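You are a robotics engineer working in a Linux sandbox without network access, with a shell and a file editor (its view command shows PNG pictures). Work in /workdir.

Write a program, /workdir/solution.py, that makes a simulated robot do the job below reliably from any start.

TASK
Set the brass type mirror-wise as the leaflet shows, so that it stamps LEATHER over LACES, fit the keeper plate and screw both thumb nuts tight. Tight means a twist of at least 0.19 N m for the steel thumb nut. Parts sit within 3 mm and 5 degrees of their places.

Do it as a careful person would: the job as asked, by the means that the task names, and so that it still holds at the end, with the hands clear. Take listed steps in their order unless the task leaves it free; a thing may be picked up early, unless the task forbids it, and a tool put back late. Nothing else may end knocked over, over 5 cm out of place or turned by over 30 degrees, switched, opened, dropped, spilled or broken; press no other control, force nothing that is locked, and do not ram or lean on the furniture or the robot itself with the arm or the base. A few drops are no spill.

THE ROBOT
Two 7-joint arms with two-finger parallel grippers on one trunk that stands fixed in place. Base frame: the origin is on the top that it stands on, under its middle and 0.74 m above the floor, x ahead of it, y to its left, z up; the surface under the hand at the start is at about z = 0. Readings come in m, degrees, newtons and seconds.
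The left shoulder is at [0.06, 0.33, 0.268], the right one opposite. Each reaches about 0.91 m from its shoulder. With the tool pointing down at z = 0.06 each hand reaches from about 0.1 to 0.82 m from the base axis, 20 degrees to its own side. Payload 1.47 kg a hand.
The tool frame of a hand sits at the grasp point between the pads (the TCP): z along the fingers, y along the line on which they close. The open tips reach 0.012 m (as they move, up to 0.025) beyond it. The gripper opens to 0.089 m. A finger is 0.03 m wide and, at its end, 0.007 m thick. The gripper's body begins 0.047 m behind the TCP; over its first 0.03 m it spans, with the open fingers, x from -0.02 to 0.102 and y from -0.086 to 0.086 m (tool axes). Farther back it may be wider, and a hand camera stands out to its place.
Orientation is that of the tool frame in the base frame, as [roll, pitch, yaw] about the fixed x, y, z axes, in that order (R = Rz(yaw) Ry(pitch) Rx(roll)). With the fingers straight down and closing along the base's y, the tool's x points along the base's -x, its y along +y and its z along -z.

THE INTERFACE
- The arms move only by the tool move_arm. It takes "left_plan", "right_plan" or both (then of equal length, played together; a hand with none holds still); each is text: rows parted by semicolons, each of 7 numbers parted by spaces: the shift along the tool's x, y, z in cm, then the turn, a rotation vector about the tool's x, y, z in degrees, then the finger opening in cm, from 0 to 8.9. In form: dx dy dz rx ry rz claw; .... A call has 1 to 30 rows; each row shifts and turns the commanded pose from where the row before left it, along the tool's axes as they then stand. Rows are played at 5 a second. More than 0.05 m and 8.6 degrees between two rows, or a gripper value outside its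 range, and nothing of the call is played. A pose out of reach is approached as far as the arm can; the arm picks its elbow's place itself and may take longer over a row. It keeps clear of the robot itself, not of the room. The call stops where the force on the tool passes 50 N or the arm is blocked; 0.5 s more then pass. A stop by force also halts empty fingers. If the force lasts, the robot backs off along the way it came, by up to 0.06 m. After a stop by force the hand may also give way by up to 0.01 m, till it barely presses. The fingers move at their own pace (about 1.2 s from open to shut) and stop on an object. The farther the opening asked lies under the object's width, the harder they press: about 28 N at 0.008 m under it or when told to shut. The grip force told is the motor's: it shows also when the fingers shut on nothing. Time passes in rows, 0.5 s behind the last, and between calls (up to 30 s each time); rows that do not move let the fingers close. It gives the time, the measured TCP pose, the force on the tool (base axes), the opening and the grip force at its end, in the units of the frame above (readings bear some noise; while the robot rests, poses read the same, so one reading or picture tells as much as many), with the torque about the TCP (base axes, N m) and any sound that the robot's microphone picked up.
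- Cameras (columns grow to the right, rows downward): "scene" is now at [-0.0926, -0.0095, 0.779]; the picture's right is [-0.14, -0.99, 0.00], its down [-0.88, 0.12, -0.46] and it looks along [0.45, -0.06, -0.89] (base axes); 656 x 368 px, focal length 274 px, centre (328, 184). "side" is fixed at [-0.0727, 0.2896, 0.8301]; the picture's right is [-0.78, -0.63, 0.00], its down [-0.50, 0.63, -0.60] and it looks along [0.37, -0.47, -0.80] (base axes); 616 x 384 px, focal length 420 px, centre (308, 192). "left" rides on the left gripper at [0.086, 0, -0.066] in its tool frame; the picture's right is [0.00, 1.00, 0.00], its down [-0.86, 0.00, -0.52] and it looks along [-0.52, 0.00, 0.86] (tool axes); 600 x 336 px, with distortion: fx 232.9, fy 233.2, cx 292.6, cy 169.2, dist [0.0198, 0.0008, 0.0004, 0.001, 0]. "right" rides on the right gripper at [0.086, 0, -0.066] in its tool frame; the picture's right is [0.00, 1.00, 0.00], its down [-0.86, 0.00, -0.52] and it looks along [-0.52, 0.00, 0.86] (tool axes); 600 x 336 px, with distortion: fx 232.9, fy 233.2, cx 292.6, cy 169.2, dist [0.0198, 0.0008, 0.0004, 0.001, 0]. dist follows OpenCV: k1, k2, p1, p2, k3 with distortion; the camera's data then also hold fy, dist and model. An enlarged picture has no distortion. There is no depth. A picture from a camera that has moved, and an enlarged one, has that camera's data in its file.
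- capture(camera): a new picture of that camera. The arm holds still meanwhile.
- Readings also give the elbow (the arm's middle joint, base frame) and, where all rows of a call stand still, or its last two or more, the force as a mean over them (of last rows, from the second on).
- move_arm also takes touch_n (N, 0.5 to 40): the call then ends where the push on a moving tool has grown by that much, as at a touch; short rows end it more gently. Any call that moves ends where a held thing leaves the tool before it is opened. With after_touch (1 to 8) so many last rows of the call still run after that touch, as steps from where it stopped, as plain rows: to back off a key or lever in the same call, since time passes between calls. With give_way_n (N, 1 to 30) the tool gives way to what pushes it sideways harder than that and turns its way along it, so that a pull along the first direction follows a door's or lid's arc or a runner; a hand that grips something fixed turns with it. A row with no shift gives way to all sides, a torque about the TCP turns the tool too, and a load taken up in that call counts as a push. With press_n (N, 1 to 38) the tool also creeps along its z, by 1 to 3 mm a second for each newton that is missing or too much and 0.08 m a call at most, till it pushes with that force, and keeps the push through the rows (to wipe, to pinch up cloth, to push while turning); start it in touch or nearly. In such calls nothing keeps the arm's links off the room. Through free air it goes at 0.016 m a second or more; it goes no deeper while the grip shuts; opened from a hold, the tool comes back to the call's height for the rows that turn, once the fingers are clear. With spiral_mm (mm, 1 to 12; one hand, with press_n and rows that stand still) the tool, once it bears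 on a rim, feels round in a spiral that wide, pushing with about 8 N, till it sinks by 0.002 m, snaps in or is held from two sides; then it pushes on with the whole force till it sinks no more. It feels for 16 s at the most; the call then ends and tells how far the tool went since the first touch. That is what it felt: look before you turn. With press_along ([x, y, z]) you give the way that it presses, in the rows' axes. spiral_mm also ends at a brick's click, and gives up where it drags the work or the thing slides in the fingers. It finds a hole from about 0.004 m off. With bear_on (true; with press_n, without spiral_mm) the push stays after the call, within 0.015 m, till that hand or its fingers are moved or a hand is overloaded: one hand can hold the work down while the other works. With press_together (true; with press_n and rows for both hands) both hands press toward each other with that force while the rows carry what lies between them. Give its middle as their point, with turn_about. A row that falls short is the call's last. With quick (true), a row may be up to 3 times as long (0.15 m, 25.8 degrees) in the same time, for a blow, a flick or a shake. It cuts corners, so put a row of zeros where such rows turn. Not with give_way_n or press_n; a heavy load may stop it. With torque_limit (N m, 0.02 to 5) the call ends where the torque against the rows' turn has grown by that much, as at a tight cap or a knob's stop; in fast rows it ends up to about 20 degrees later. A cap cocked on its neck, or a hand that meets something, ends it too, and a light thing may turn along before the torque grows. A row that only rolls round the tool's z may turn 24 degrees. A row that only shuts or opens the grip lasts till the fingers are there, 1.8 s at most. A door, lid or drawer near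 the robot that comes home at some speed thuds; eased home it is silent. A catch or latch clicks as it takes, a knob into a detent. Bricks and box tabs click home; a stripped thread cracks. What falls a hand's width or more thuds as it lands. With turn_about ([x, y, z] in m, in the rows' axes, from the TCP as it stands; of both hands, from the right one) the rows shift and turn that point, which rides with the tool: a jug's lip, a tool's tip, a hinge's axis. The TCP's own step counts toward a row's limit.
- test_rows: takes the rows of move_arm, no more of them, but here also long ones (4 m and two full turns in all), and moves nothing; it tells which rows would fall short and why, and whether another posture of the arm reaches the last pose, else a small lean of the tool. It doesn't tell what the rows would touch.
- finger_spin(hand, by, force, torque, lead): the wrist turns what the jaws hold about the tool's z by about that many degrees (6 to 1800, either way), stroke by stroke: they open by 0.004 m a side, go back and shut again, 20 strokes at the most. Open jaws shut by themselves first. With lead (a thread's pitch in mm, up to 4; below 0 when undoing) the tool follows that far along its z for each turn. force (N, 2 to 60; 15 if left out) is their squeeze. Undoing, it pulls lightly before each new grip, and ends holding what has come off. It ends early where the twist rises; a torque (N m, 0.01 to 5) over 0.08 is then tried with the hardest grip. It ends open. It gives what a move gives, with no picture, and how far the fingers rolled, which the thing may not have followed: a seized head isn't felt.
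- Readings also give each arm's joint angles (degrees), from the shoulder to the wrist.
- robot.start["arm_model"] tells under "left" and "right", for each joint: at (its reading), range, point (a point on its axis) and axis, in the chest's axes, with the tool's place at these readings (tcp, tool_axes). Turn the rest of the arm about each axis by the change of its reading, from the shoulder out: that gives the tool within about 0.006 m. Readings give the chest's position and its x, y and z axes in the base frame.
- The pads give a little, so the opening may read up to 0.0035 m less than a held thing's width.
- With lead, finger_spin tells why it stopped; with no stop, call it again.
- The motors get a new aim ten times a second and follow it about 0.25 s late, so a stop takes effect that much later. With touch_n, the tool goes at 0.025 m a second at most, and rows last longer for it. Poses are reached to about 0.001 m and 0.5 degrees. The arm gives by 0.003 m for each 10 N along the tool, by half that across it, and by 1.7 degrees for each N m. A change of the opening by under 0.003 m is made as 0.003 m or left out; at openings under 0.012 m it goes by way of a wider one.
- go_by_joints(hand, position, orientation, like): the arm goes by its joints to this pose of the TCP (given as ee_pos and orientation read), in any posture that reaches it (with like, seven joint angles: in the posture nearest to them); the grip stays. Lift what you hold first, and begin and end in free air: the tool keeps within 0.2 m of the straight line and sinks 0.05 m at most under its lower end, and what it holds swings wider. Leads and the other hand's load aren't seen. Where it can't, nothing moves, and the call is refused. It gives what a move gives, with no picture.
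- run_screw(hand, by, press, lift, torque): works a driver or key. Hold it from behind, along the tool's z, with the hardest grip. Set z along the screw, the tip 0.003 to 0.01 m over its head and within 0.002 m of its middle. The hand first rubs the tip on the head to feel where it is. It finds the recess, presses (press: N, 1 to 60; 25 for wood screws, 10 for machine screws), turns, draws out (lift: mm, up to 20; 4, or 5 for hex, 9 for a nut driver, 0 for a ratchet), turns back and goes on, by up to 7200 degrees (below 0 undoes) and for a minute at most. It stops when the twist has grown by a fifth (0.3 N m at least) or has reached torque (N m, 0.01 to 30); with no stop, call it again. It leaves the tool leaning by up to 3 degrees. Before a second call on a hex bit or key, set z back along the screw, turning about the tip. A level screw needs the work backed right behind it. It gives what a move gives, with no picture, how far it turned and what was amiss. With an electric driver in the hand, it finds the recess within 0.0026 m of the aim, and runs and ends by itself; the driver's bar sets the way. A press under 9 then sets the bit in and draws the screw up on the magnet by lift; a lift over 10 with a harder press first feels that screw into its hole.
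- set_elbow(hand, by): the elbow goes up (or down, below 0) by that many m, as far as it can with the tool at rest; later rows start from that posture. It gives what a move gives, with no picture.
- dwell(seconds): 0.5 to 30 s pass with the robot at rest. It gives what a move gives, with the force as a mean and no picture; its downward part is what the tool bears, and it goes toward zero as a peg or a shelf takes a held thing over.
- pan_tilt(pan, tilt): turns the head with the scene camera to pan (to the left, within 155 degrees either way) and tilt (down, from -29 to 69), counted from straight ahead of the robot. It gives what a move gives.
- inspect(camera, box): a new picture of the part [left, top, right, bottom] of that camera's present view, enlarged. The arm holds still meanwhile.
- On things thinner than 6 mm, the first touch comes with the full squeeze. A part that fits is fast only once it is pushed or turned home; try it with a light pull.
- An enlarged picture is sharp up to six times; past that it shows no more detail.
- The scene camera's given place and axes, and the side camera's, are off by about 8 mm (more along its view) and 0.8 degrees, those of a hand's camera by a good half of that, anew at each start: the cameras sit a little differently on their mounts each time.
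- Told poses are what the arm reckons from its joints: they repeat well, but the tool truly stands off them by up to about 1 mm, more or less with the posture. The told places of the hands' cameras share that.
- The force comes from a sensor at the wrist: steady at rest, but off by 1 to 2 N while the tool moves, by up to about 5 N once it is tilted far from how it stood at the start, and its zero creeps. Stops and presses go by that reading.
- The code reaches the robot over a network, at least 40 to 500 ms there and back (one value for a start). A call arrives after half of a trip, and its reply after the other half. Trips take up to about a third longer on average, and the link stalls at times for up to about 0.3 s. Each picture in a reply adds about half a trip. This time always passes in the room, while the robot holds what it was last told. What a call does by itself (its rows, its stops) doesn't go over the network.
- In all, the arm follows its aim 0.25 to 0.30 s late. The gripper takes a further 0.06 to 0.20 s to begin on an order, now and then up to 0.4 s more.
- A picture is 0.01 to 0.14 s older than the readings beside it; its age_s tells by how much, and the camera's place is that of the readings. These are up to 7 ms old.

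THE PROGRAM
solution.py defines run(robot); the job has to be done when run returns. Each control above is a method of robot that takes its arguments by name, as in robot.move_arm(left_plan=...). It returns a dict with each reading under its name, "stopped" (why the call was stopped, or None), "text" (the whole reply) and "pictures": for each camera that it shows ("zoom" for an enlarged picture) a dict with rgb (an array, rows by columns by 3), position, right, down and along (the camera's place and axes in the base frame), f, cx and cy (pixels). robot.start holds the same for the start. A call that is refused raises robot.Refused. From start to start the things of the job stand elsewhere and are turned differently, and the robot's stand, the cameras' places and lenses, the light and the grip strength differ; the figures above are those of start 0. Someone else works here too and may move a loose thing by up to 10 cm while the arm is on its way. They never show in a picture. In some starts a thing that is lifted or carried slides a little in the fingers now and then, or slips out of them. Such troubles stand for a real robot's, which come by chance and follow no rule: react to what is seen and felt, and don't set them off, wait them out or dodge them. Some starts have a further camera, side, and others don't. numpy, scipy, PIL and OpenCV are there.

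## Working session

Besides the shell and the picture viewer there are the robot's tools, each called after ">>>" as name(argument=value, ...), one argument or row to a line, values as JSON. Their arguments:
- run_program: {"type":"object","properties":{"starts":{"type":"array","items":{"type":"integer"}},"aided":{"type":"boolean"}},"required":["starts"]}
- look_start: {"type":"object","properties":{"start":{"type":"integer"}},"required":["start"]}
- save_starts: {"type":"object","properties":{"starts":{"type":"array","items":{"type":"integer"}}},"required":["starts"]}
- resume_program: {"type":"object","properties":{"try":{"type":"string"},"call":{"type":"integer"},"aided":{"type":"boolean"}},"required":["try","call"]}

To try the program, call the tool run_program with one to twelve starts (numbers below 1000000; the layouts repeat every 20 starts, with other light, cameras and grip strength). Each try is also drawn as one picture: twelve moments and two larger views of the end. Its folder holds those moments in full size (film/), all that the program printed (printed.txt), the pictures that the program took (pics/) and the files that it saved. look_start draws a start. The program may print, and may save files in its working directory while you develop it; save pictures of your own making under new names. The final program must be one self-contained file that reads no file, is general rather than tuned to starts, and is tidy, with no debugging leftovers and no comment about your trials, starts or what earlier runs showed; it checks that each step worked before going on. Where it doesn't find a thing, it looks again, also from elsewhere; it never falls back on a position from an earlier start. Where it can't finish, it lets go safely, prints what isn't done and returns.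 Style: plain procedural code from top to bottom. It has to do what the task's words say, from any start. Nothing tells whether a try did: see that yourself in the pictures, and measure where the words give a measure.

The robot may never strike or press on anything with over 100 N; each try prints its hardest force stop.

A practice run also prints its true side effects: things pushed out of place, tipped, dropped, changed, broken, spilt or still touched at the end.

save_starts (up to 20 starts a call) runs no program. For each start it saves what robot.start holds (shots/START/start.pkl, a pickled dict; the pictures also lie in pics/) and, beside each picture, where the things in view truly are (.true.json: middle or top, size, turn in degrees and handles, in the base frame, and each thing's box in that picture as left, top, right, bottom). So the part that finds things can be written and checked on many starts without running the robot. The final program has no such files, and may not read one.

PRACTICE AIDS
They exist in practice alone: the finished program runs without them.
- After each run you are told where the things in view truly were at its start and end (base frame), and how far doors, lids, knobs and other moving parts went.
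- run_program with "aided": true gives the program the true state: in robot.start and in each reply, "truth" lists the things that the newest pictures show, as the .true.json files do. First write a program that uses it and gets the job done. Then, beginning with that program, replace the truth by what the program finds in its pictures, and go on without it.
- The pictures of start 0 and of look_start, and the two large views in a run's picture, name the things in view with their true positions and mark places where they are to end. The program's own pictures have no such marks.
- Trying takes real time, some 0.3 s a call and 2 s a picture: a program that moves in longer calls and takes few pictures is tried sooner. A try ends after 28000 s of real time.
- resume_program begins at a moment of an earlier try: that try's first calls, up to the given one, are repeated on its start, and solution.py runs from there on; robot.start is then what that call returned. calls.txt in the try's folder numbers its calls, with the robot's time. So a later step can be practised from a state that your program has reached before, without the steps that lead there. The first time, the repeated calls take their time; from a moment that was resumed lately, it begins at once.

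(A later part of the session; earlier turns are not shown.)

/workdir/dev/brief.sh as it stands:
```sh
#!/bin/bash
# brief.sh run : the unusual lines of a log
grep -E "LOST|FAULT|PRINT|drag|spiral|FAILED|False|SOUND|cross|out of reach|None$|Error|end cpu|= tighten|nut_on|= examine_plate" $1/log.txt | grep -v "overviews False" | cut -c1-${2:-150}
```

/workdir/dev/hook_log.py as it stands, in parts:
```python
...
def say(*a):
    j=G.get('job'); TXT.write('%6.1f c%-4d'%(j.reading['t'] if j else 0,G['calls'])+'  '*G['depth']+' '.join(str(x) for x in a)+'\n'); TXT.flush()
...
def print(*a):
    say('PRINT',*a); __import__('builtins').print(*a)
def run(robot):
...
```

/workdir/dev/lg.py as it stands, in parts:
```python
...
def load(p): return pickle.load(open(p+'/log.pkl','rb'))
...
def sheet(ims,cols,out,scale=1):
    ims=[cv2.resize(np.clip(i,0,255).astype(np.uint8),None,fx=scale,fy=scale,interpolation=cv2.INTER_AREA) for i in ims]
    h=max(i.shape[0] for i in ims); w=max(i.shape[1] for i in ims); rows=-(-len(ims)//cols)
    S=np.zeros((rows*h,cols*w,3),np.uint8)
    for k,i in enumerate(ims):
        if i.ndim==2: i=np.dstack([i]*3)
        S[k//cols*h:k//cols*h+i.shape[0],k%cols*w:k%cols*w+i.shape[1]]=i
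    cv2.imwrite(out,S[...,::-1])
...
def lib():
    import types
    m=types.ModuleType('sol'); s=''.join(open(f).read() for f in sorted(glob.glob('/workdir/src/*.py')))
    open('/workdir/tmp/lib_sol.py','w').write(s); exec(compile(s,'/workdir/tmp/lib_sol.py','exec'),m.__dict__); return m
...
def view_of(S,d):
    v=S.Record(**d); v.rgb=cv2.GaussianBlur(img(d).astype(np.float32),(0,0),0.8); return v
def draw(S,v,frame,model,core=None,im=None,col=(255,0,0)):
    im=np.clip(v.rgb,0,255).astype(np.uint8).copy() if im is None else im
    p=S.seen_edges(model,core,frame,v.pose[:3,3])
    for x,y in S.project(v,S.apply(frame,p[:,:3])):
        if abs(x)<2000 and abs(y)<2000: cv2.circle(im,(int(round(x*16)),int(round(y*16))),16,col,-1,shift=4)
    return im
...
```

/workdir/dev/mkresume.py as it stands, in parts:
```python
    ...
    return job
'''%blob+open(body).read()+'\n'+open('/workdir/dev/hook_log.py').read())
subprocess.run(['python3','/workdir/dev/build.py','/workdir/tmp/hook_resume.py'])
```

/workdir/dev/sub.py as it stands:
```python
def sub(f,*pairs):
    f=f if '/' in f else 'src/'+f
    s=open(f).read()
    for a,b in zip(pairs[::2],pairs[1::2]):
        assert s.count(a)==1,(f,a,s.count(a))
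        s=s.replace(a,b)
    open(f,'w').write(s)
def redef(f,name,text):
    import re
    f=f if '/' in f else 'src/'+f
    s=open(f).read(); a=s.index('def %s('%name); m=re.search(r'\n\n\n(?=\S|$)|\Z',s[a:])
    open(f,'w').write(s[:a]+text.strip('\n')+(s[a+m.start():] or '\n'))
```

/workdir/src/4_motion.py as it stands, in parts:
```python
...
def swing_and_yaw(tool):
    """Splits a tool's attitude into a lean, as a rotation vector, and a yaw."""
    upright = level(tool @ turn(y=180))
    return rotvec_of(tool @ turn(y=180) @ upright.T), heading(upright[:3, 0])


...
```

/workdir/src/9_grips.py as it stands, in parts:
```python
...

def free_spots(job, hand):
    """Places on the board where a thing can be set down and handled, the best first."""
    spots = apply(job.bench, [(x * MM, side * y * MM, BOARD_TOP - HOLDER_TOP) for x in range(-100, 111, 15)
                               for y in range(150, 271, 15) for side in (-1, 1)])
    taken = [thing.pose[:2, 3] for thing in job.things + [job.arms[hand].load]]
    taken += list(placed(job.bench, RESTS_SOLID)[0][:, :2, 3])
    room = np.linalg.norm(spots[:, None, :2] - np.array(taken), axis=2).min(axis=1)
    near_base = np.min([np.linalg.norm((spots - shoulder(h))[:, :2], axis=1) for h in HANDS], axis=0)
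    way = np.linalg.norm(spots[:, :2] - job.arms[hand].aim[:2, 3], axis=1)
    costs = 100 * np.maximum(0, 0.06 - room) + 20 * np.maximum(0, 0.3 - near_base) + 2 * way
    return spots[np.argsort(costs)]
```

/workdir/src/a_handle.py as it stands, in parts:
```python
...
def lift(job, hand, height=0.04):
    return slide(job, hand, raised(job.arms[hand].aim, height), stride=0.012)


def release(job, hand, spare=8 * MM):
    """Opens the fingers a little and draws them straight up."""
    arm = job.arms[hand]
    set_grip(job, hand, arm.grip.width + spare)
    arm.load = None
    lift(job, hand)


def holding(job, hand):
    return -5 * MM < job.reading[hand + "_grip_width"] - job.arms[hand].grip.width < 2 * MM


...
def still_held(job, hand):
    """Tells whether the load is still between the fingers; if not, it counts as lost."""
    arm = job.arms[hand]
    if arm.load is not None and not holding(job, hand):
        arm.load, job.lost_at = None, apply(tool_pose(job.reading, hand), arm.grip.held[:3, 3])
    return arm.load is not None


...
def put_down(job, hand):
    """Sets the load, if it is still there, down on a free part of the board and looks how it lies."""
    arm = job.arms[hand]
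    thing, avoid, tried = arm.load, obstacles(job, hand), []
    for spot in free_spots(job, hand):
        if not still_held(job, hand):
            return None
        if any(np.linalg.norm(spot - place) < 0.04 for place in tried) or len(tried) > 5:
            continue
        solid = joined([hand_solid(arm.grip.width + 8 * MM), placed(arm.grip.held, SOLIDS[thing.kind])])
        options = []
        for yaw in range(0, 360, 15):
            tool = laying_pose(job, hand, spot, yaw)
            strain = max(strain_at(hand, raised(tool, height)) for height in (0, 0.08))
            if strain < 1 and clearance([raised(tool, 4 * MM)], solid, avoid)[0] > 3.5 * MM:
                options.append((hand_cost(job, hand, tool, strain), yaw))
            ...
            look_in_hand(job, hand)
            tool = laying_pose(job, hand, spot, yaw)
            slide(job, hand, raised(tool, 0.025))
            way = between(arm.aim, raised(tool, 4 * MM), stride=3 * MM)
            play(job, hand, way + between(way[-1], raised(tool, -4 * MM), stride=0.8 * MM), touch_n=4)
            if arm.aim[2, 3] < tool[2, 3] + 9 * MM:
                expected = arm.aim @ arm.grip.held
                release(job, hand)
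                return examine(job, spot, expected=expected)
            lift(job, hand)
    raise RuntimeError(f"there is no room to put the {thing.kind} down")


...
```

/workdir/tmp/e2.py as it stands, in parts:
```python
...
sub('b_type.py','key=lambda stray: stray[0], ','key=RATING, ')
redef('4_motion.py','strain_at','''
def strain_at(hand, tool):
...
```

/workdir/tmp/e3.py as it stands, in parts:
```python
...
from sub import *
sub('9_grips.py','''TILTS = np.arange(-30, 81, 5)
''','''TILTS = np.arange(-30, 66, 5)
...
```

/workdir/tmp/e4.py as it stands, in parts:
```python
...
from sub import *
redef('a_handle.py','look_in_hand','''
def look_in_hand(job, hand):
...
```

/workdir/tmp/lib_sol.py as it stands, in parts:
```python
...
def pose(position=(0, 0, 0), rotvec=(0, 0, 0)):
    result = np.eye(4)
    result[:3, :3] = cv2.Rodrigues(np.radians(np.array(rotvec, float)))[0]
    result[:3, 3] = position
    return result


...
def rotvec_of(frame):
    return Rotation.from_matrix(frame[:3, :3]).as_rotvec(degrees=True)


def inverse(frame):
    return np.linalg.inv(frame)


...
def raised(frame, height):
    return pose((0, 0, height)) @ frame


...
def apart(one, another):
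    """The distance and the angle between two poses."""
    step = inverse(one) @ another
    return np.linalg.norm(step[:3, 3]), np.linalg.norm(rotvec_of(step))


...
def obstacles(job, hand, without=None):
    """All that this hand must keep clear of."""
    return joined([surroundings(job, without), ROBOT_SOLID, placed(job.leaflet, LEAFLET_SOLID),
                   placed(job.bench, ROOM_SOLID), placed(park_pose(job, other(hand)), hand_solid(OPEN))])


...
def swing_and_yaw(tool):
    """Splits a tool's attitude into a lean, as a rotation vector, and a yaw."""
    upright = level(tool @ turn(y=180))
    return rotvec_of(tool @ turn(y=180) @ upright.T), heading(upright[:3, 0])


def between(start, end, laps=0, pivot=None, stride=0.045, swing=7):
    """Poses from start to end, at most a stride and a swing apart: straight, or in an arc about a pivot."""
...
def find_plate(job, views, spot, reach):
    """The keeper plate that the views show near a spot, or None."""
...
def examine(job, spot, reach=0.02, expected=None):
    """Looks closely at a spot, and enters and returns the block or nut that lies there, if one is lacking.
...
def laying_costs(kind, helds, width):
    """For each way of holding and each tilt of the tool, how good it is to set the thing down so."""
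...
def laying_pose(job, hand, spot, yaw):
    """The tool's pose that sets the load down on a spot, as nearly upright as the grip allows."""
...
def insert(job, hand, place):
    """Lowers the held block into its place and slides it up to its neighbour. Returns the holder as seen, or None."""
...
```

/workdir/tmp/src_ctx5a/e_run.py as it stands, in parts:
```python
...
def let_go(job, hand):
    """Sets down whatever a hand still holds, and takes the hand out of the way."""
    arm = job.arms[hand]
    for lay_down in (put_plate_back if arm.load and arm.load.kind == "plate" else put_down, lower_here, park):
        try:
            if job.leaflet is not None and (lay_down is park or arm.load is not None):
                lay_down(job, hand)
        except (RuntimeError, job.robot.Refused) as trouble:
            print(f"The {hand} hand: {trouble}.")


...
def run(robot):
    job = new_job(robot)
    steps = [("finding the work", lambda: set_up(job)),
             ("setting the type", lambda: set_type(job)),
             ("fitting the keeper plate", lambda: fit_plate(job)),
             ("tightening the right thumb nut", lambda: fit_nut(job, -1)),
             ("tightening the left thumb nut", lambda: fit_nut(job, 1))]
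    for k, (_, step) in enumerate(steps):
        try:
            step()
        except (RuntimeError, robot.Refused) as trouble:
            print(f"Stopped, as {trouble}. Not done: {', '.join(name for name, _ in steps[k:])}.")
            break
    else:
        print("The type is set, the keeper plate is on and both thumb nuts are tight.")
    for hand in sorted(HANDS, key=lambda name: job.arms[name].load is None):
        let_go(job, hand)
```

>>> run_program(
  starts=[35,23,36],
  aided=true,
)

```text
start 35: the program ran to its end; ended at 438 s after 310 calls; force stops 0; side effects: none; picture: runs/022_start35/film.png
truly, at the start (base frame, m): type holder middle [0.389, -0.071, 0.029], turned -91.0 degrees; letter l block middle [0.481, -0.28, 0.026], turned -144.0 degrees; letter e block middle [0.537, -0.162, 0.012], turned -159.0 degrees; letter a block middle [0.358, -0.31, 0.026], turned -10.0 degrees; letter t block middle [0.269, 0.087, 0.026], turned 177.0 degrees; letter h block middle [0.53, -0.048, 0.011], turned 115.0 degrees; letter e block middle [0.451, 0.119, 0.026], turned -20.0 degrees; letter r block middle [0.426, -0.201, 0.026], turned 87.0 degrees; letter l block middle [0.271, 0.164, 0.026], turned 127.0 degrees; letter a block middle [0.464, -0.216, 0.026], turned -4.0 degrees; letter c block middle [0.409, 0.086, 0.026], turned -110.0 degrees; letter e block middle [0.448, -0.327, 0.026], turned -5.0 degrees; letter s block middle [0.497, 0.133, 0.026], turned 72.0 degrees; blue keeper plate middle [0.25, -0.07, 0.024], turned -91.0 degrees; steel thumb nut middle [0.344, 0.136, 0.019], turned 128.0 degrees; steel thumb nut middle [0.218, -0.241, 0.019], turned -117.0 degrees
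truly, at the end (base frame, m): type holder middle [0.389, -0.071, 0.029], turned -91.0 degrees; letter l block middle [0.367, -0.12, 0.034], turned -91.0 degrees; letter e block middle [0.537, -0.162, 0.012], turned -159.0 degrees; letter a block middle [0.358, -0.31, 0.026], turned -10.0 degrees; letter t block middle [0.269, 0.087, 0.026], turned 177.0 degrees; letter h block middle [0.53, -0.048, 0.011], turned 115.0 degrees; letter e block middle [0.367, -0.104, 0.034], turned -91.0 degrees; letter r block middle [0.426, -0.201, 0.026], turned 87.0 degrees; letter l block middle [0.271, 0.164, 0.026], turned 127.0 degrees; letter a block middle [0.366, -0.073, 0.037], turned -133.0 degrees; letter c block middle [0.409, 0.086, 0.026], turned -110.0 degrees; letter e block middle [0.448, -0.327, 0.026], turned -5.0 degrees; letter s block middle [0.497, 0.133, 0.026], turned 72.0 degrees; blue keeper plate middle [0.25, -0.07, 0.024], turned -91.0 degrees; steel thumb nut middle [0.344, 0.136, 0.019], turned 128.0 degrees; steel thumb nut middle [0.218, -0.241, 0.019], turned -117.0 degrees
ion.py", line 1687, in work_on
    put_down(job, grip.hand)
    ~~~~~~~~^^^^^^^^^^^^^^^^
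  File "solution.py", line 1995, in g
    try: r=f(*a,**k)
           ~^^^^^^^^
  File "solution.py", line 1475, in put_down
    for spot in free_spots(job, hand):
                ~~~~~~~~~~^^^^^^^^^^^
  File "solution.py", line 1364, in free_spots
    taken = [thing.pose[:2, 3] for thing in job.things + [job.arms[hand].load]]
             ^^^^^^^^^^
AttributeError: 'NoneType' object has no attribute 'pose'

start 23: the program ran to its end; ended at 428 s after 343 calls; force stops 0; side effects: none; picture: runs/022_start23/film.png
truly, at the start (base frame, m): type holder middle [0.389, 0.015, 0.029], turned -90.0 degrees; letter l block middle [0.514, 0.062, 0.012], turned -165.0 degrees; letter e block middle [0.526, 0.164, 0.011], turned -108.0 degrees; letter a block middle [0.406, -0.234, 0.026], turned -90.0 degrees; letter t block middle [0.292, 0.171, 0.026], turned -113.0 degrees; letter h block middle [0.52, -0.018, 0.008], turned 131.0 degrees; letter e block middle [0.39, 0.23, 0.026], turned -90.0 degrees; letter r block middle [0.49, -0.073, 0.026], turned -173.0 degrees; letter l block middle [0.325, 0.328, 0.012], turned -117.0 degrees; letter a block middle [0.363, -0.165, 0.026], turned 14.0 degrees; letter c block middle [0.512, 0.207, 0.012], turned 57.0 degrees; letter e block middle [0.45, -0.245, 0.026], turned 107.0 degrees; letter s block middle [0.409, 0.149, 0.026], turned 163.0 degrees; blue keeper plate middle [0.25, 0.015, 0.024], turned -90.0 degrees; steel thumb nut middle [0.373, 0.323, 0.012], turned -58.0 degrees; steel thumb nut middle [0.313, -0.153, 0.019], turned 128.0 degrees
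truly, at the end (base frame, m): type holder middle [0.389, 0.015, 0.029], turned -90.0 degrees; letter l block middle [0.367, -0.034, 0.034], turned -90.0 degrees; letter e block middle [0.526, 0.164, 0.011], turned -108.0 degrees; letter a block middle [0.406, -0.234, 0.026], turned -90.0 degrees; letter t block middle [0.327, 0.111, 0.042], turned -90.0 degrees; letter h block middle [0.52, -0.018, 0.008], turned 131.0 degrees; letter e block middle [0.367, -0.018, 0.034], turned -90.0 degrees; letter r block middle [0.49, -0.073, 0.026], turned -173.0 degrees; letter l block middle [0.325, 0.328, 0.012], turned -117.0 degrees; letter a block middle [0.367, -0.002, 0.034], turned -90.0 degrees; letter c block middle [0.512, 0.207, 0.012], turned 57.0 degrees; letter e block middle [0.45, -0.245, 0.026], turned 107.0 degrees; letter s block middle [0.409, 0.149, 0.026], turned 163.0 degrees; blue keeper plate middle [0.25, 0.015, 0.024], turned -90.0 degrees; steel thumb nut middle [0.373, 0.323, 0.012], turned -58.0 degrees; steel thumb nut middle [0.313, -0.153, 0.019], turned 128.0 degrees
ion.py", line 1687, in work_on
    put_down(job, grip.hand)
    ~~~~~~~~^^^^^^^^^^^^^^^^
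  File "solution.py", line 1995, in g
    try: r=f(*a,**k)
           ~^^^^^^^^
  File "solution.py", line 1475, in put_down
    for spot in free_spots(job, hand):
                ~~~~~~~~~~^^^^^^^^^^^
  File "solution.py", line 1364, in free_spots
    taken = [thing.pose[:2, 3] for thing in job.things + [job.arms[hand].load]]
             ^^^^^^^^^^
AttributeError: 'NoneType' object has no attribute 'pose'

start 36: the program ran to its end; ended at 384 s after 246 calls; force stops 0; side effects: none; picture: runs/022_start36/film.png
truly, at the start (base frame, m): type holder middle [0.389, -0.035, 0.029], turned -90.0 degrees; letter l block middle [0.517, -0.068, 0.008], turned -31.0 degrees; letter e block middle [0.525, 0.061, 0.011], turned -97.0 degrees; letter a block middle [0.329, -0.281, 0.026], turned -179.0 degrees; letter t block middle [0.329, 0.244, 0.026], turned 180.0 degrees; letter h block middle [0.524, 0.078, 0.011], turned 87.0 degrees; letter e block middle [0.509, -0.027, 0.012], turned 162.0 degrees; letter r block middle [0.436, -0.255, 0.026], turned -31.0 degrees; letter l block middle [0.329, 0.159, 0.026], turned -52.0 degrees; letter a block middle [0.515, -0.135, 0.012], turned 168.0 degrees; letter c block middle [0.401, 0.122, 0.026], turned -74.0 degrees; letter e block middle [0.394, -0.326, 0.026], turned -10.0 degrees; letter s block middle [0.453, 0.099, 0.026], turned 67.0 degrees; blue keeper plate middle [0.25, -0.035, 0.024], turned -90.0 degrees; steel thumb nut middle [0.275, 0.173, 0.019], turned -9.0 degrees; steel thumb nut middle [0.34, -0.192, 0.019], turned 45.0 degrees
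truly, at the end (base frame, m): type holder middle [0.389, -0.035, 0.029], turned -90.0 degrees; letter l block middle [0.517, -0.068, 0.008], turned -31.0 degrees; letter e block middle [0.525, 0.061, 0.011], turned -97.0 degrees; letter a block middle [0.329, -0.281, 0.026], turned -179.0 degrees; letter t block middle [0.329, 0.244, 0.026], turned 180.0 degrees; letter h block middle [0.524, 0.078, 0.011], turned 87.0 degrees; letter e block middle [0.509, -0.027, 0.012], turned 162.0 degrees; letter r block middle [0.436, -0.255, 0.026], turned -31.0 degrees; letter l block middle [0.371, -0.089, 0.042], turned -90.0 degrees; letter a block middle [0.515, -0.135, 0.012], turned 168.0 degrees; letter c block middle [0.401, 0.122, 0.026], turned -74.0 degrees; letter e block middle [0.394, -0.326, 0.026], turned -10.0 degrees; letter s block middle [0.453, 0.099, 0.026], turned 67.0 degrees; blue keeper plate middle [0.25, -0.035, 0.024], turned -90.0 degrees; steel thumb nut middle [0.275, 0.173, 0.019], turned -9.0 degrees; steel thumb nut middle [0.34, -0.192, 0.019], turned 45.0 degrees
ion.py", line 1687, in work_on
    put_down(job, grip.hand)
    ~~~~~~~~^^^^^^^^^^^^^^^^
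  File "solution.py", line 1995, in g
    try: r=f(*a,**k)
           ~^^^^^^^^
  File "solution.py", line 1475, in put_down
    for spot in free_spots(job, hand):
                ~~~~~~~~~~^^^^^^^^^^^
  File "solution.py", line 1364, in free_spots
    taken = [thing.pose[:2, 3] for thing in job.things + [job.arms[hand].load]]
             ^^^^^^^^^^
AttributeError: 'NoneType' object has no attribute 'pose'
```

```bash
cd /workdir && cat > tmp/e5.py <<'EOF'
import sys; sys.path.insert(0,'dev')
from sub import *
sub('9_grips.py','''def free_spots(job, hand):
    """Places on the board where a thing can be set down and handled, the best first."""
''','''def free_spots(job, hand, load):
    """Places on the board, other than where it was, to set a load down and handle it; the best first."""
''','job.things + [job.arms[hand].load]]','job.things + [load]]')
sub('a_handle.py','''    thing, avoid, tried = arm.load, obstacles(job, hand), []
    for spot in free_spots(job, hand):
        if not still_held(job, hand):
            return None
''','''    thing, avoid, tried = arm.load, obstacles(job, hand), []
    for spot in free_spots(job, hand, thing) if thing else ():
''','''            lift(job, hand)
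    raise RuntimeError(f"there is no room to put the {thing.kind} down")
''','''            lift(job, hand)
        if not still_held(job, hand):
            break
    if arm.load is not None:
        raise RuntimeError(f"there is no room to put the {thing.kind} down")
''','''                return examine(job, spot, expected=expected)
''','''                examine(job, spot, expected=expected)
                break
''')
sub('e_run.py','''        except (RuntimeError, job.robot.Refused) as trouble:
            print(f"The {hand} hand: {trouble}.")''','''        except Exception as trouble:
            print(f"The {hand} hand: {trouble}.")''','''        except (RuntimeError, robot.Refused) as trouble:
''','''        except Exception as trouble:
''')
sub('dev/hook_log.py','''    say('PRINT',*a);''','''    if sys.exc_info()[0] not in (None,RuntimeError): say('Error',traceback.format_exc())
    say('PRINT',*a);''')
EOF
python3 tmp/e5.py; python3 dev/build.py dev/hook_fault.py dev/hook_log.py; grep -n "put_down(" src/*.py
```

```text
src/a_handle.py:99:def put_down(job, hand):
src/a_handle.py:183:                put_down(job, grip.hand)
src/b_type.py:130:            put_down(job, grip.hand)
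src/d_nuts.py:111:        put_down(job, grip.hand)
```

>>> run_program(
  starts=[35,23,36],
  aided=true,
)

```text
start 35: the program ran to its end; ended at 2462 s after 1426 calls; force stops 0; side effects: none; picture: runs/023_start35/film.png
truly, at the start (base frame, m): type holder middle [0.389, -0.071, 0.029], turned -91.0 degrees; letter l block middle [0.481, -0.28, 0.026], turned -144.0 degrees; letter e block middle [0.537, -0.162, 0.012], turned -159.0 degrees; letter a block middle [0.358, -0.31, 0.026], turned -10.0 degrees; letter t block middle [0.269, 0.087, 0.026], turned 177.0 degrees; letter h block middle [0.53, -0.048, 0.011], turned 115.0 degrees; letter e block middle [0.451, 0.119, 0.026], turned -20.0 degrees; letter r block middle [0.426, -0.201, 0.026], turned 87.0 degrees; letter l block middle [0.271, 0.164, 0.026], turned 127.0 degrees; letter a block middle [0.464, -0.216, 0.026], turned -4.0 degrees; letter c block middle [0.409, 0.086, 0.026], turned -110.0 degrees; letter e block middle [0.448, -0.327, 0.026], turned -5.0 degrees; letter s block middle [0.497, 0.133, 0.026], turned 72.0 degrees; blue keeper plate middle [0.25, -0.07, 0.024], turned -91.0 degrees; steel thumb nut middle [0.344, 0.136, 0.019], turned 128.0 degrees; steel thumb nut middle [0.218, -0.241, 0.019], turned -117.0 degrees
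truly, at the end (base frame, m): type holder middle [0.389, -0.072, 0.029], turned -91.0 degrees; letter l block middle [0.367, -0.12, 0.034], turned -91.0 degrees; letter e block middle [0.334, -0.056, 0.034], turned -91.0 degrees; letter a block middle [0.333, -0.088, 0.034], turned -91.0 degrees; letter t block middle [0.368, -0.072, 0.034], turned -91.0 degrees; letter h block middle [0.368, -0.056, 0.034], turned -91.0 degrees; letter e block middle [0.367, -0.104, 0.034], turned -91.0 degrees; letter r block middle [0.368, -0.023, 0.034], turned -91.0 degrees; letter l block middle [0.333, -0.104, 0.034], turned -91.0 degrees; letter a block middle [0.368, -0.088, 0.034], turned -91.0 degrees; letter c block middle [0.334, -0.072, 0.034], turned -91.0 degrees; letter e block middle [0.368, -0.04, 0.034], turned -91.0 degrees; letter s block middle [0.334, -0.039, 0.034], turned -91.0 degrees; blue keeper plate middle [0.309, -0.108, 0.034], turned -90.0 degrees; steel thumb nut middle [0.344, 0.136, 0.019], turned 128.0 degrees; steel thumb nut middle [0.218, -0.241, 0.019], turned -117.0 degrees
Stopped, as the keeper plate does not go on. Not done: fitting the keeper plate, tightening the right thumb nut, tightening the left thumb nut.

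start 23: the program ran to its end; ended at 2771 s after 1725 calls; force stops 0; side effects: none; picture: runs/023_start23/film.png
truly, at the start (base frame, m): type holder middle [0.389, 0.015, 0.029], turned -90.0 degrees; letter l block middle [0.514, 0.062, 0.012], turned -165.0 degrees; letter e block middle [0.526, 0.164, 0.011], turned -108.0 degrees; letter a block middle [0.406, -0.234, 0.026], turned -90.0 degrees; letter t block middle [0.292, 0.171, 0.026], turned -113.0 degrees; letter h block middle [0.52, -0.018, 0.008], turned 131.0 degrees; letter e block middle [0.39, 0.23, 0.026], turned -90.0 degrees; letter r block middle [0.49, -0.073, 0.026], turned -173.0 degrees; letter l block middle [0.325, 0.328, 0.012], turned -117.0 degrees; letter a block middle [0.363, -0.165, 0.026], turned 14.0 degrees; letter c block middle [0.512, 0.207, 0.012], turned 57.0 degrees; letter e block middle [0.45, -0.245, 0.026], turned 107.0 degrees; letter s block middle [0.409, 0.149, 0.026], turned 163.0 degrees; blue keeper plate middle [0.25, 0.015, 0.024], turned -90.0 degrees; steel thumb nut middle [0.373, 0.323, 0.012], turned -58.0 degrees; steel thumb nut middle [0.313, -0.153, 0.019], turned 128.0 degrees
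truly, at the end (base frame, m): type holder middle [0.384, 0.013, 0.029], turned -92.0 degrees; letter l block middle [0.36, -0.035, 0.034], turned -92.0 degrees; letter e block middle [0.328, 0.031, 0.034], turned -92.0 degrees; letter a block middle [0.361, -0.003, 0.034], turned -92.0 degrees; letter t block middle [0.362, 0.013, 0.034], turned -92.0 degrees; letter h block middle [0.363, 0.029, 0.034], turned -92.0 degrees; letter e block middle [0.363, 0.045, 0.034], turned -92.0 degrees; letter r block middle [0.363, 0.061, 0.034], turned -92.0 degrees; letter l block middle [0.327, -0.018, 0.034], turned -92.0 degrees; letter a block middle [0.327, -0.002, 0.034], turned -92.0 degrees; letter c block middle [0.328, 0.014, 0.034], turned -92.0 degrees; letter e block middle [0.361, -0.019, 0.034], turned -92.0 degrees; letter s block middle [0.329, 0.047, 0.034], turned -92.0 degrees; blue keeper plate middle [0.344, 0.014, 0.032], turned -92.0 degrees; steel thumb nut middle [0.348, 0.102, 0.039], turned -9.0 degrees; steel thumb nut middle [0.342, -0.074, 0.039], turned 142.0 degrees
The type is set, the keeper plate is on and both thumb nuts are tight.

start 36: the program ran to its end; ended at 1065 s after 613 calls; force stops 0; side effects: none; picture: runs/023_start36/film.png
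truly, at the start (base frame, m): type holder middle [0.389, -0.035, 0.029], turned -90.0 degrees; letter l block middle [0.517, -0.068, 0.008], turned -31.0 degrees; letter e block middle [0.525, 0.061, 0.011], turned -97.0 degrees; letter a block middle [0.329, -0.281, 0.026], turned -179.0 degrees; letter t block middle [0.329, 0.244, 0.026], turned 180.0 degrees; letter h block middle [0.524, 0.078, 0.011], turned 87.0 degrees; letter e block middle [0.509, -0.027, 0.012], turned 162.0 degrees; letter r block middle [0.436, -0.255, 0.026], turned -31.0 degrees; letter l block middle [0.329, 0.159, 0.026], turned -52.0 degrees; letter a block middle [0.515, -0.135, 0.012], turned 168.0 degrees; letter c block middle [0.401, 0.122, 0.026], turned -74.0 degrees; letter e block middle [0.394, -0.326, 0.026], turned -10.0 degrees; letter s block middle [0.453, 0.099, 0.026], turned 67.0 degrees; blue keeper plate middle [0.25, -0.035, 0.024], turned -90.0 degrees; steel thumb nut middle [0.275, 0.173, 0.019], turned -9.0 degrees; steel thumb nut middle [0.34, -0.192, 0.019], turned 45.0 degrees
truly, at the end (base frame, m): type holder middle [0.389, -0.035, 0.029], turned -90.0 degrees; letter l block middle [0.367, -0.084, 0.034], turned -90.0 degrees; letter e block middle [0.458, 0.233, 0.025], turned 156.0 degrees; letter a block middle [0.329, -0.281, 0.026], turned -179.0 degrees; letter t block middle [0.367, -0.036, 0.034], turned -90.0 degrees; letter h block middle [0.491, 0.165, 0.025], turned 159.0 degrees; letter e block middle [0.367, -0.068, 0.034], turned -90.0 degrees; letter r block middle [0.436, -0.255, 0.026], turned -31.0 degrees; letter l block middle [0.41, -0.113, 0.026], turned 103.0 degrees; letter a block middle [0.367, -0.052, 0.034],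 turned -90.0 degrees; letter c block middle [0.401, 0.122, 0.026], turned -74.0 degrees; letter e block middle [0.394, -0.326, 0.026], turned -10.0 degrees; letter s block middle [0.453, 0.099, 0.026], turned 67.0 degrees; blue keeper plate middle [0.25, -0.035, 0.024], turned -90.0 degrees; steel thumb nut middle [0.275, 0.173, 0.019], turned -9.0 degrees; steel thumb nut middle [0.34, -0.192, 0.019], turned 45.0 degrees
Stopped, as row 1 steps farther than a row can; nothing moved. Not done: setting the type, fitting the keeper plate, tightening the right thumb nut, tightening the left thumb nut.
```

```bash
cd /workdir; dev/brief.sh runs/023_start36 | tail -30; grep -n -A22 "Error" runs/023_start36/log.txt | grep -E "line|Refused" | cut -c1-120; tail -n 75 runs/023_start36/log.txt | grep -E "^ *[0-9]" | cut -c1-190 | head -40
```

```text
 143.1 c89  = examine_plate plate None [248.6 -35.2  23.4] tilt2 yaw0.1 s0.92
 375.0 c242   FAULT drop block u 1.00 [ 16.3 -48.   57. ]
 379.9 c245   = cross it left the tool
 379.9 c245   LOST block [366.  -83.2  63.9]
 379.9 c245   = insert FAILED
 461.5 c278     FAULT drop block u 0.64 [  37.5 -109.6   85. ]
 466.5 c281     = cross it left the tool
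 466.5 c281     LOST block [ 399.  -156.3   96.6]
 478.4 c290 = examine [ 399.  -156.3] -> None
 625.9 c358       FAULT drop block u 0.83 [  77.  -139.2   85. ]
 630.7 c361       = cross it left the tool
 630.7 c361       LOST block [ 413.5 -186.6   92.6]
 977.3 c563       FAULT drop block u 0.56 [141.7 200.8  85. ]
 981.8 c566       = cross it left the tool
 981.8 c566       LOST block [490.9 166.9  95.3]
1028.1 c592 Error Traceback (most recent call last):
1028.1 c592 PRINT Stopped, as row 1 steps farther than a row can; nothing moved. Not done: setting the type, fitting the keeper plate, tightening the 
1065.2 c613 end cpu 150 elbow -0.38
133-  File "solution.py", line 1959, in run
136-  File "solution.py", line 1953, in <lambda>
139-  File "solution.py", line 1715, in set_type
142-  File "solution.py", line 1997, in g
145-  File "solution.py", line 1685, in work_on
148-  File "solution.py", line 1997, in g
151-  File "solution.py", line 1555, in rearrange
154-  File "solution.py", line 1997, in g
 894.5 c518     pick block None [524.   60.7  10.5] tilt101 yaw83.0 s1.12 | left w24 open33 tilt10 cost37.2 held [11.   0.  20.5]
 918.2 c529         move left {'touch_n': 10} err [ 0.9  0.4 -0.3] F [ 0.4  0.6 -0.7] w24.3 
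 919.7 c530     = pick True w24.3
 919.7 c530     put_down left
 925.9 c535       in hand True shift [1.2 0.6 0. ] rot [ 0.3  0.2 -0.2] sup 0.68 TRUE-EST [ 0.8  0.5 -0.3]
 932.7 c537         move left {'touch_n': 4} err [-0.2 -0.2  3.4] F [0.5 0.6 0.5] w24.3 TOUCH
 948.0 c549       = examine [459.1 159.6] -> block None [459.4 158.4  24.5] tilt101 yaw89.8 s1.14
 948.0 c549 work_on letter 5 of LEATHER
 948.0 c549   rearrange block None [523.1  77.7  10.5] tilt101 yaw87.6 s1.18
 948.0 c549     pick block None [523.1  77.7  10.5] tilt101 yaw87.6 s1.18 | left w16 open25 tilt0 cost30.7 held [-0.   0.  20.6]
 970.0 c559         move left {'touch_n': 10} err [ 0.   0.4 -0.1] F [ 0.7  0.3 -0.4] w15.9 
 971.6 c560     = pick True w15.9
 971.6 c560     put_down left
 977.3 c563       FAULT drop block u 0.56 [141.7 200.8  85. ]
 981.8 c566       = cross it left the tool
 981.8 c566       LOST block [490.9 166.9  95.3]
 995.8 c575 = examine [490.9 166.9] -> block None [490.3 165.   24.5] tilt101 yaw159.3 s1.20
 995.8 c575 work_on letter 5 of LEATHER
 995.8 c575   rearrange block None [459.4 158.4  24.5] tilt101 yaw89.8 s1.14
 995.8 c575     pick block None [459.4 158.4  24.5] tilt101 yaw89.8 s1.14 | left w16 open25 tilt15 cost7.0 held [ 0.   0.  28.1]
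1017.8 c585         move left {'touch_n': 10} err [ 0.5  1.2 -0. ] F [ 0.6  0.7 -0.7] w15.9 
1019.4 c586     = pick True w15.9
1019.4 c586     put_down left
1028.1 c591       in hand True shift [1.7 0.3 0. ] rot [-0.1  0.5  0.3] sup 0.73 TRUE-EST [ 1.3 -0.   0.4]
1028.1 c592 Error Traceback (most recent call last):
1028.1 c592 PRINT Stopped, as row 1 steps farther than a row can; nothing moved. Not done: setting the type, fitting the keeper plate, tightening the right thumb nut, tightening the left thu
1028.1 c592 put_down left
1035.1 c596   in hand True shift [ 0.1 -0.1 -0. ] rot [-0.   0.2  0.1] sup 0.72 TRUE-EST [ 1.1 -0.3  0.4]
1039.5 c598     move left {'touch_n': 4} err [-0.2 -0.2 12.4] F [0.2 0.9 0.5] w7.5 stopped in row 8 (left hand): the held thing left the tool; the commanded pose is now the measured one
1058.2 c610   = examine [459.  234.6] -> block None [456.7 232.5  24.5] tilt101 yaw-23.9 s1.28
1065.2 c613 end cpu 150 elbow -0.38
```

```bash
cd /workdir && sed -n 155,185p runs/023_start36/log.txt | grep -vE "^ *[~^]+$" | cut -c1-160; tail -n 28 runs/023_start36/calls.txt | head -10 | cut -c1-400; grep -E " c(58[5-9]|59[0-8]) " runs/023_start36/joints.txt | cut -c1-170
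```

```text
    try: r=f(*a,**k)
  File "solution.py", line 1493, in put_down
    slide(job, hand, raised(tool, 0.025))
  File "solution.py", line 395, in slide
    return play(job, hand, between(job.arms[hand].aim, goal, stride=stride) + [goal] * rest, opening, **options)
  File "solution.py", line 2010, in play
    r=_play(job,hand,poses,opening,**o); R=job.reading
  File "solution.py", line 385, in play
    job.reading = job.robot.move_arm(**{hand + "_plan": plan}, **options)
  File "solution.py", line 2068, in g
    G['calls']+=1; R=f(**k)
Refused: row 1 steps farther than a row can; nothing moved

1028.1 c592 PRINT Stopped, as row 1 steps farther than a row can; nothing moved. Not done: setting the type, fitting the keeper plate, tightening the right thum
1028.1 c592 put_down left
1035.1 c596   in hand True shift [ 0.1 -0.1 -0. ] rot [-0.   0.2  0.1] sup 0.72 TRUE-EST [ 1.1 -0.3  0.4]
1039.5 c598     move left {'touch_n': 4} err [-0.2 -0.2 12.4] F [0.2 0.9 0.5] w7.5 stopped in row 8 (left hand): the held thing left the tool; the commanded pos
1058.2 c610   = examine [459.  234.6] -> block None [456.7 232.5  24.5] tilt101 yaw-23.9 s1.28
1065.2 c613 end cpu 150 elbow -0.38
585 1017.8 s move_arm
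586 1019.4 s move_arm
587 1020.6 s move_arm
588 1023.5 s go_by_joints
589 1026.1 s go_by_joints
590 1028.1 s move_arm
591 1028.5 s inspect
592 1030.5 s move_arm
593 1033.4 s go_by_joints
594 1035.1 s move_arm
1018 c585 l j [ 17  18   4 123   3  52  19] el [191 285 532] tcp [466 160  62] yaw -180 tilt 12 st 0.55 roll 18 
1019 c586 l j [ 18  13   4 123   2  55  21] el [172 290 541] tcp [465 160  91] yaw -179 tilt 11 st 0.51 roll 20 
1021 c587 l j [ 18  10   4 122   2  57  22] el [157 294 547] tcp [465 159 116] yaw -179 tilt 10 st 0.48 roll 21 
1024 c588 HOP l j [-21   9  26 130  32  56 -69] like [  4   8   0 129   0  58 -72] None
1026 c589 HOP l j [ -37   23   24  124   47   75 -148] like [ -15   22    0  123    0   81 -153] None
1028 c590 l j [ -34   32   21  120   45   75 -148] el [235 425 489] tcp [466 244  71] yaw 75 tilt 65 st 0.21 roll -153 
1030 c593 l j [ -35   23   22  124   47   75 -148] el [200 405 520] tcp [466 244 116] yaw 74 tilt 62 st 0.22 roll -152 
1033 c594 HOP l j [-17  -1  34 138 -13  44 -78] like [ 18   0   0 138   0  45 -77] None
1035 c595 l j [-16   4  34 140 -20  39 -72] el [130 320 557] tcp [458 231  83] yaw 75 tilt 10 st 0.70 roll -75 
1037 c597 l j [-16   5  34 139 -20  40 -72] el [137 322 556] tcp [458 231  78] yaw 75 tilt 10 st 0.70 roll -75 
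1040 c598 l j [-16   8  32 139 -23  37 -69] el [150 326 552] tcp [458 231  62] yaw 75 tilt 9 st 0.73 roll -74 
```

```bash
cd /workdir && cat > tmp/t_ref.py <<'EOF'
import sys; sys.path.insert(0,'dev')
from lg import *
S=lib(); np.set_printoptions(precision=2,suppress=True,linewidth=200)
L,_=load('runs/023_start36')
tag,call,views,(hand,J,held)=[e for e in L if e[0]=='inhand' and e[1]==591][0]
arm=J.arms[hand]; print(S.laying_costs('block',arm.grip.held[None],arm.grip.width)); arm.grip.held=held; print(S.laying_costs('block',held[None],arm.grip.width))
tool=S.laying_pose(J,hand,np.array([.459,.2346,.014]),75)
ch=[arm.aim]+S.between(arm.aim,S.raised(tool,.025))
print(S.swing_and_yaw(arm.aim),S.swing_and_yaw(tool))
for a,b in zip(ch,ch[1:]): print(S.apart(a,b))
EOF
python3 tmp/t_ref.py
```

```text
[[  inf 33.35 31.75 30.67 30.11 30.07 30.55 31.55 33.07   inf   inf   inf   inf   inf   inf   inf   inf   inf   inf  4.55]]
[[  inf 33.16 31.61 30.59 30.08 30.1  30.63 31.69 33.26   inf   inf   inf   inf   inf   inf   inf   inf   inf   inf   inf]]
(array([-60.8 ,  12.12,  -0.81]), np.float64(75.0)) (array([ 9.3 , -1.89,  0.09]), np.float64(75.0))
(np.float64(0.0014773322988934582), np.float64(10.22748774514244))
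(np.float64(0.0014773322988934343), np.float64(6.498579953845615))
(np.float64(0.0014773322988934198), np.float64(6.498579953236154))
(np.float64(0.0014773322988934077), np.float64(6.49857995270408))
(np.float64(0.001477332298893525), np.float64(6.498579952250822))
(np.float64(0.0014773322988934645), np.float64(6.498579951877638))
(np.float64(0.0014773322988934628), np.float64(6.498579951585538))
(np.float64(0.0014773322988933914), np.float64(6.49857995137534))
(np.float64(0.001477332298893442), np.float64(6.4985799512476))
(np.float64(0.0014773322988934198), np.float64(6.498579951202682))
(np.float64(0.0014773322988934166), np.float64(6.498579951240719))
```

```bash
cd /workdir && python3 - <<'EOF'
import sys; sys.path.insert(0,'dev')
from sub import *
sub('4_motion.py','@ upright.T)','@ inverse(upright))')
EOF
python3 tmp/t_ref.py | tail -12 | head -3; grep -n "\.T\b" src/*.py | cut -c1-150; dev/brief.sh runs/023_start35 | tail -60
```

```text
(array([-62.79,  16.82,  -0.  ]), np.float64(75.0)) (array([ 9.66, -2.59,  0.  ]), np.float64(75.0))
(np.float64(0.0014773322988934582), np.float64(6.818181818181828))
(np.float64(0.0014773322988934055), np.float64(6.818181818181823))
src/2_geom.py:23:    return np.asarray(points) @ frame[:3, :3].T + frame[:3, 3]
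src/5_vision.py:113:            column, row = np.clip(np.round((spots - middle[:2]) / cell).astype(int) + pad, 0, 2 * pad).T
src/5_vision.py:136:    along = unit(project(view, points + part[:, 3:6] @ frame[:3, :3].T * 0.1 * MM) - pixels)
src/5_vision.py:186:            change = -np.linalg.solve((slopes.T * weight) @ slopes + np.eye(len(spread)),
src/5_vision.py:187:                                      (slopes.T * weight) @ miss + numbers / spread)
src/8_stock.py:6:    setbacks = sum(2 if np.trace(past[:3, :3].T @ tool[:3, :3]) > 2.8 else 0.4
src/9_grips.py:88:    lowest = (rows[..., :3] @ corners(SOLIDS[kind]).reshape(-1, 3).T).min(axis=-1) + rows[..., 3]
src/9_grips.py:89:    room = (attitudes[:, 2, :3] @ corners(hand_solid(width + 8 * MM)).reshape(-1, 3).T).min(axis=-1) - lowest
 616.0 c419     = pick False w88.7
 784.3 c526   FAULT drop block u 0.04 [   1.5 -178.5   85. ]
 788.6 c529   = cross it left the tool
 788.6 c529   LOST block [ 350.7 -259.5   91.8]
 788.6 c529   = insert FAILED
 821.5 c556     sits False L None like 0.00 sup 0.91 [-0.9  0.1 -0. ] [ 0.  -0.1 -0.3]
 853.3 c579       FAULT drop block u 0.90 [   1.4 -146.5   85. ]
 857.6 c582       = cross it left the tool
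 857.6 c582       LOST block [ 352.2 -222.2   95.5]
 933.5 c635       FAULT drop block u 0.77 [ 42.6 261.5  85. ]
 937.8 c638       = cross it left the tool
 937.8 c638       LOST block [402.2 210.4  99.8]
 947.9 c647 = examine [402.2 210.4] -> None
 997.9 c678       FAULT drop block u 0.87 [ 32.6 249.   85. ]
1002.4 c681       = cross it left the tool
1002.4 c681       LOST block [392.  198.8  99.7]
1013.8 c690 = examine [392.  198.8] -> None
1061.8 c722   FAULT drop block u 0.76 [22.5 64.8 85. ]
1066.1 c725   = cross it left the tool
1066.1 c725   LOST block [374.9 -17.6  91.2]
1066.1 c725   = insert FAILED
1349.9 c919   = pick False w88.7
1430.7 c970     move right {'press_n': 6, 'spiral_mm': 3} err [-2.1 -0.9 -8.3] F [-0.1 -1.2  0.8] w18.0 stopped in row 3 (right hand): it sank and bea
1565.5 c1055    move right {'press_n': 6, 'spiral_mm': 3} err [-2.4 -2.8 -8.3] F [ 0.1 -1.   0.8] w18.0 stopped in row 3 (right hand): it sank and bea
1635.1 c1105  sits False L None like 0.00 sup 1.00 [-0.9  0.1  0. ] [-0.  -0.1 -0.3]
1664.0 c1126  FAULT drop plate u 1.00 [-39.6 -28.4  54.2]
1668.6 c1129  = cross it left the tool
1668.6 c1129  LOST plate [311.1 -99.3  66.1]
1668.6 c1129= lower_plate False
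1704.9 c1148= examine_plate None
1738.4 c1154= examine_plate None
1789.5 c1173= examine_plate plate None [311.9 -99.5  35. ] tilt36 yaw0.6 s0.62
1832.2 c1194  = examine_plate plate None [310.6 -99.3  32.2] tilt36 yaw0.5 s0.72
1832.2 c1194= pick False w88.7
1832.2 c1194  drag plate None [310.6 -99.3  32.2] tilt36 yaw0.5 s0.72
1870.2 c1207    = examine_plate None
1918.3 c1226= examine_plate None
1951.2 c1232= examine_plate None
2002.3 c1251= examine_plate None
2075.7 c1273= examine_plate plate None [ 311.6 -107.9   35. ] tilt36 yaw0.3 s0.62
2102.5 c1284  = examine_plate plate None [ 309.8 -107.8   33.5] tilt38 yaw-0.0 s0.84
2102.5 c1284= pick False w88.5
2102.5 c1284  drag plate None [ 309.8 -107.8   33.5] tilt38 yaw-0.0 s0.84
2140.0 c1297    = examine_plate plate None [ 311.5 -107.8   34.5] tilt36 yaw0.1 s0.64
2180.9 c1318  = examine_plate plate None [ 310.3 -107.8   32.1] tilt36 yaw0.3 s0.72
2180.9 c1318= pick False w88.5
2180.9 c1318  drag plate None [ 310.3 -107.8   32.1] tilt36 yaw0.3 s0.72
2219.1 c1332    = examine_plate plate None [ 310.5 -108.1   32.8] tilt36 yaw0.4 s0.67
2219.1 c1332  drag plate None [ 310.5 -108.1   32.8] tilt36 yaw0.4 s0.67
2258.2 c1346    = examine_plate plate None [ 310.7 -108.4   34.1] tilt36 yaw0.6 s0.69
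2258.2 c1346  drag plate None [ 310.7 -108.4   34.1] tilt36 yaw0.6 s0.69
2312.1 c1370    = examine_plate plate None [ 311.5 -108.    34.4] tilt36 yaw0.2 s0.65
2312.1 c1370  drag plate None [ 311.5 -108.    34.4] tilt36 yaw0.2 s0.65
2356.6 c1386    = examine_plate plate None [ 311.3 -108.4   32.8] tilt36 yaw0.4 s0.65
2356.6 c1386  drag plate None [ 311.3 -108.4   32.8] tilt36 yaw0.4 s0.65
2397.0 c1399    = examine_plate plate None [ 312.1 -108.1   35. ] tilt36 yaw0.7 s0.62
2439.3 c1420  = examine_plate plate None [ 310.8 -108.3   32.7] tilt36 yaw0.5 s0.73
2439.3 c1420= pick False w88.5
2439.3 c1420PRINT Stopped, as the keeper plate does not go on. Not done: fitting the keeper plate, tightening the right thumb nut, tightening the left
2462.2 c1426end cpu 519 elbow -0.43
```

```bash
cd /workdir && cat > tmp/t_pl.py <<'EOF'
import sys,re,time; sys.path.insert(0,'dev')
from lg import *
S=lib(); np.set_printoptions(precision=1,suppress=True,linewidth=200)
r=sys.argv[1]; L,_=load(r); ims=[]
ex={int(m[1]):m[2] for m in re.finditer(r' c(\d+) *= examine_plate (.*)',open(r+'/log.txt').read())}
for tag,call,views,extra in L:
    if tag=='look' and call in ex and (len(sys.argv)<3 or str(call) in sys.argv[2:]):
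        vs=[view_of(S,d) for d in views]; t=time.time(); p=S.find_plate(extra[1],vs,extra[0],0.12)
        print(call,'%.1fs'%(time.time()-t),None if p is None else (p.pose[:3,3]*1000,S.rotvec_of(p.pose),round(p.score,2)))
        ims+=[S_ if (S_:=None) else (draw(S,v,p.pose,S.PLATE_EDGES) if p else v.rgb) for v in vs]
sheet(ims[:6],2,'tmp/m.png',1)
EOF
python3 tmp/t_pl.py runs/023_start35 1148 1173 1284
```

```text
1148 13.4s None
1173 13.4s (array([311.9, -99.6,  34.9]), array([  0. , -36.5,   0.5]), 0.6)
1284 13.5s (array([ 309.8, -107.8,   33.4]), array([  0. , -38.3,   0. ]), 0.82)
```

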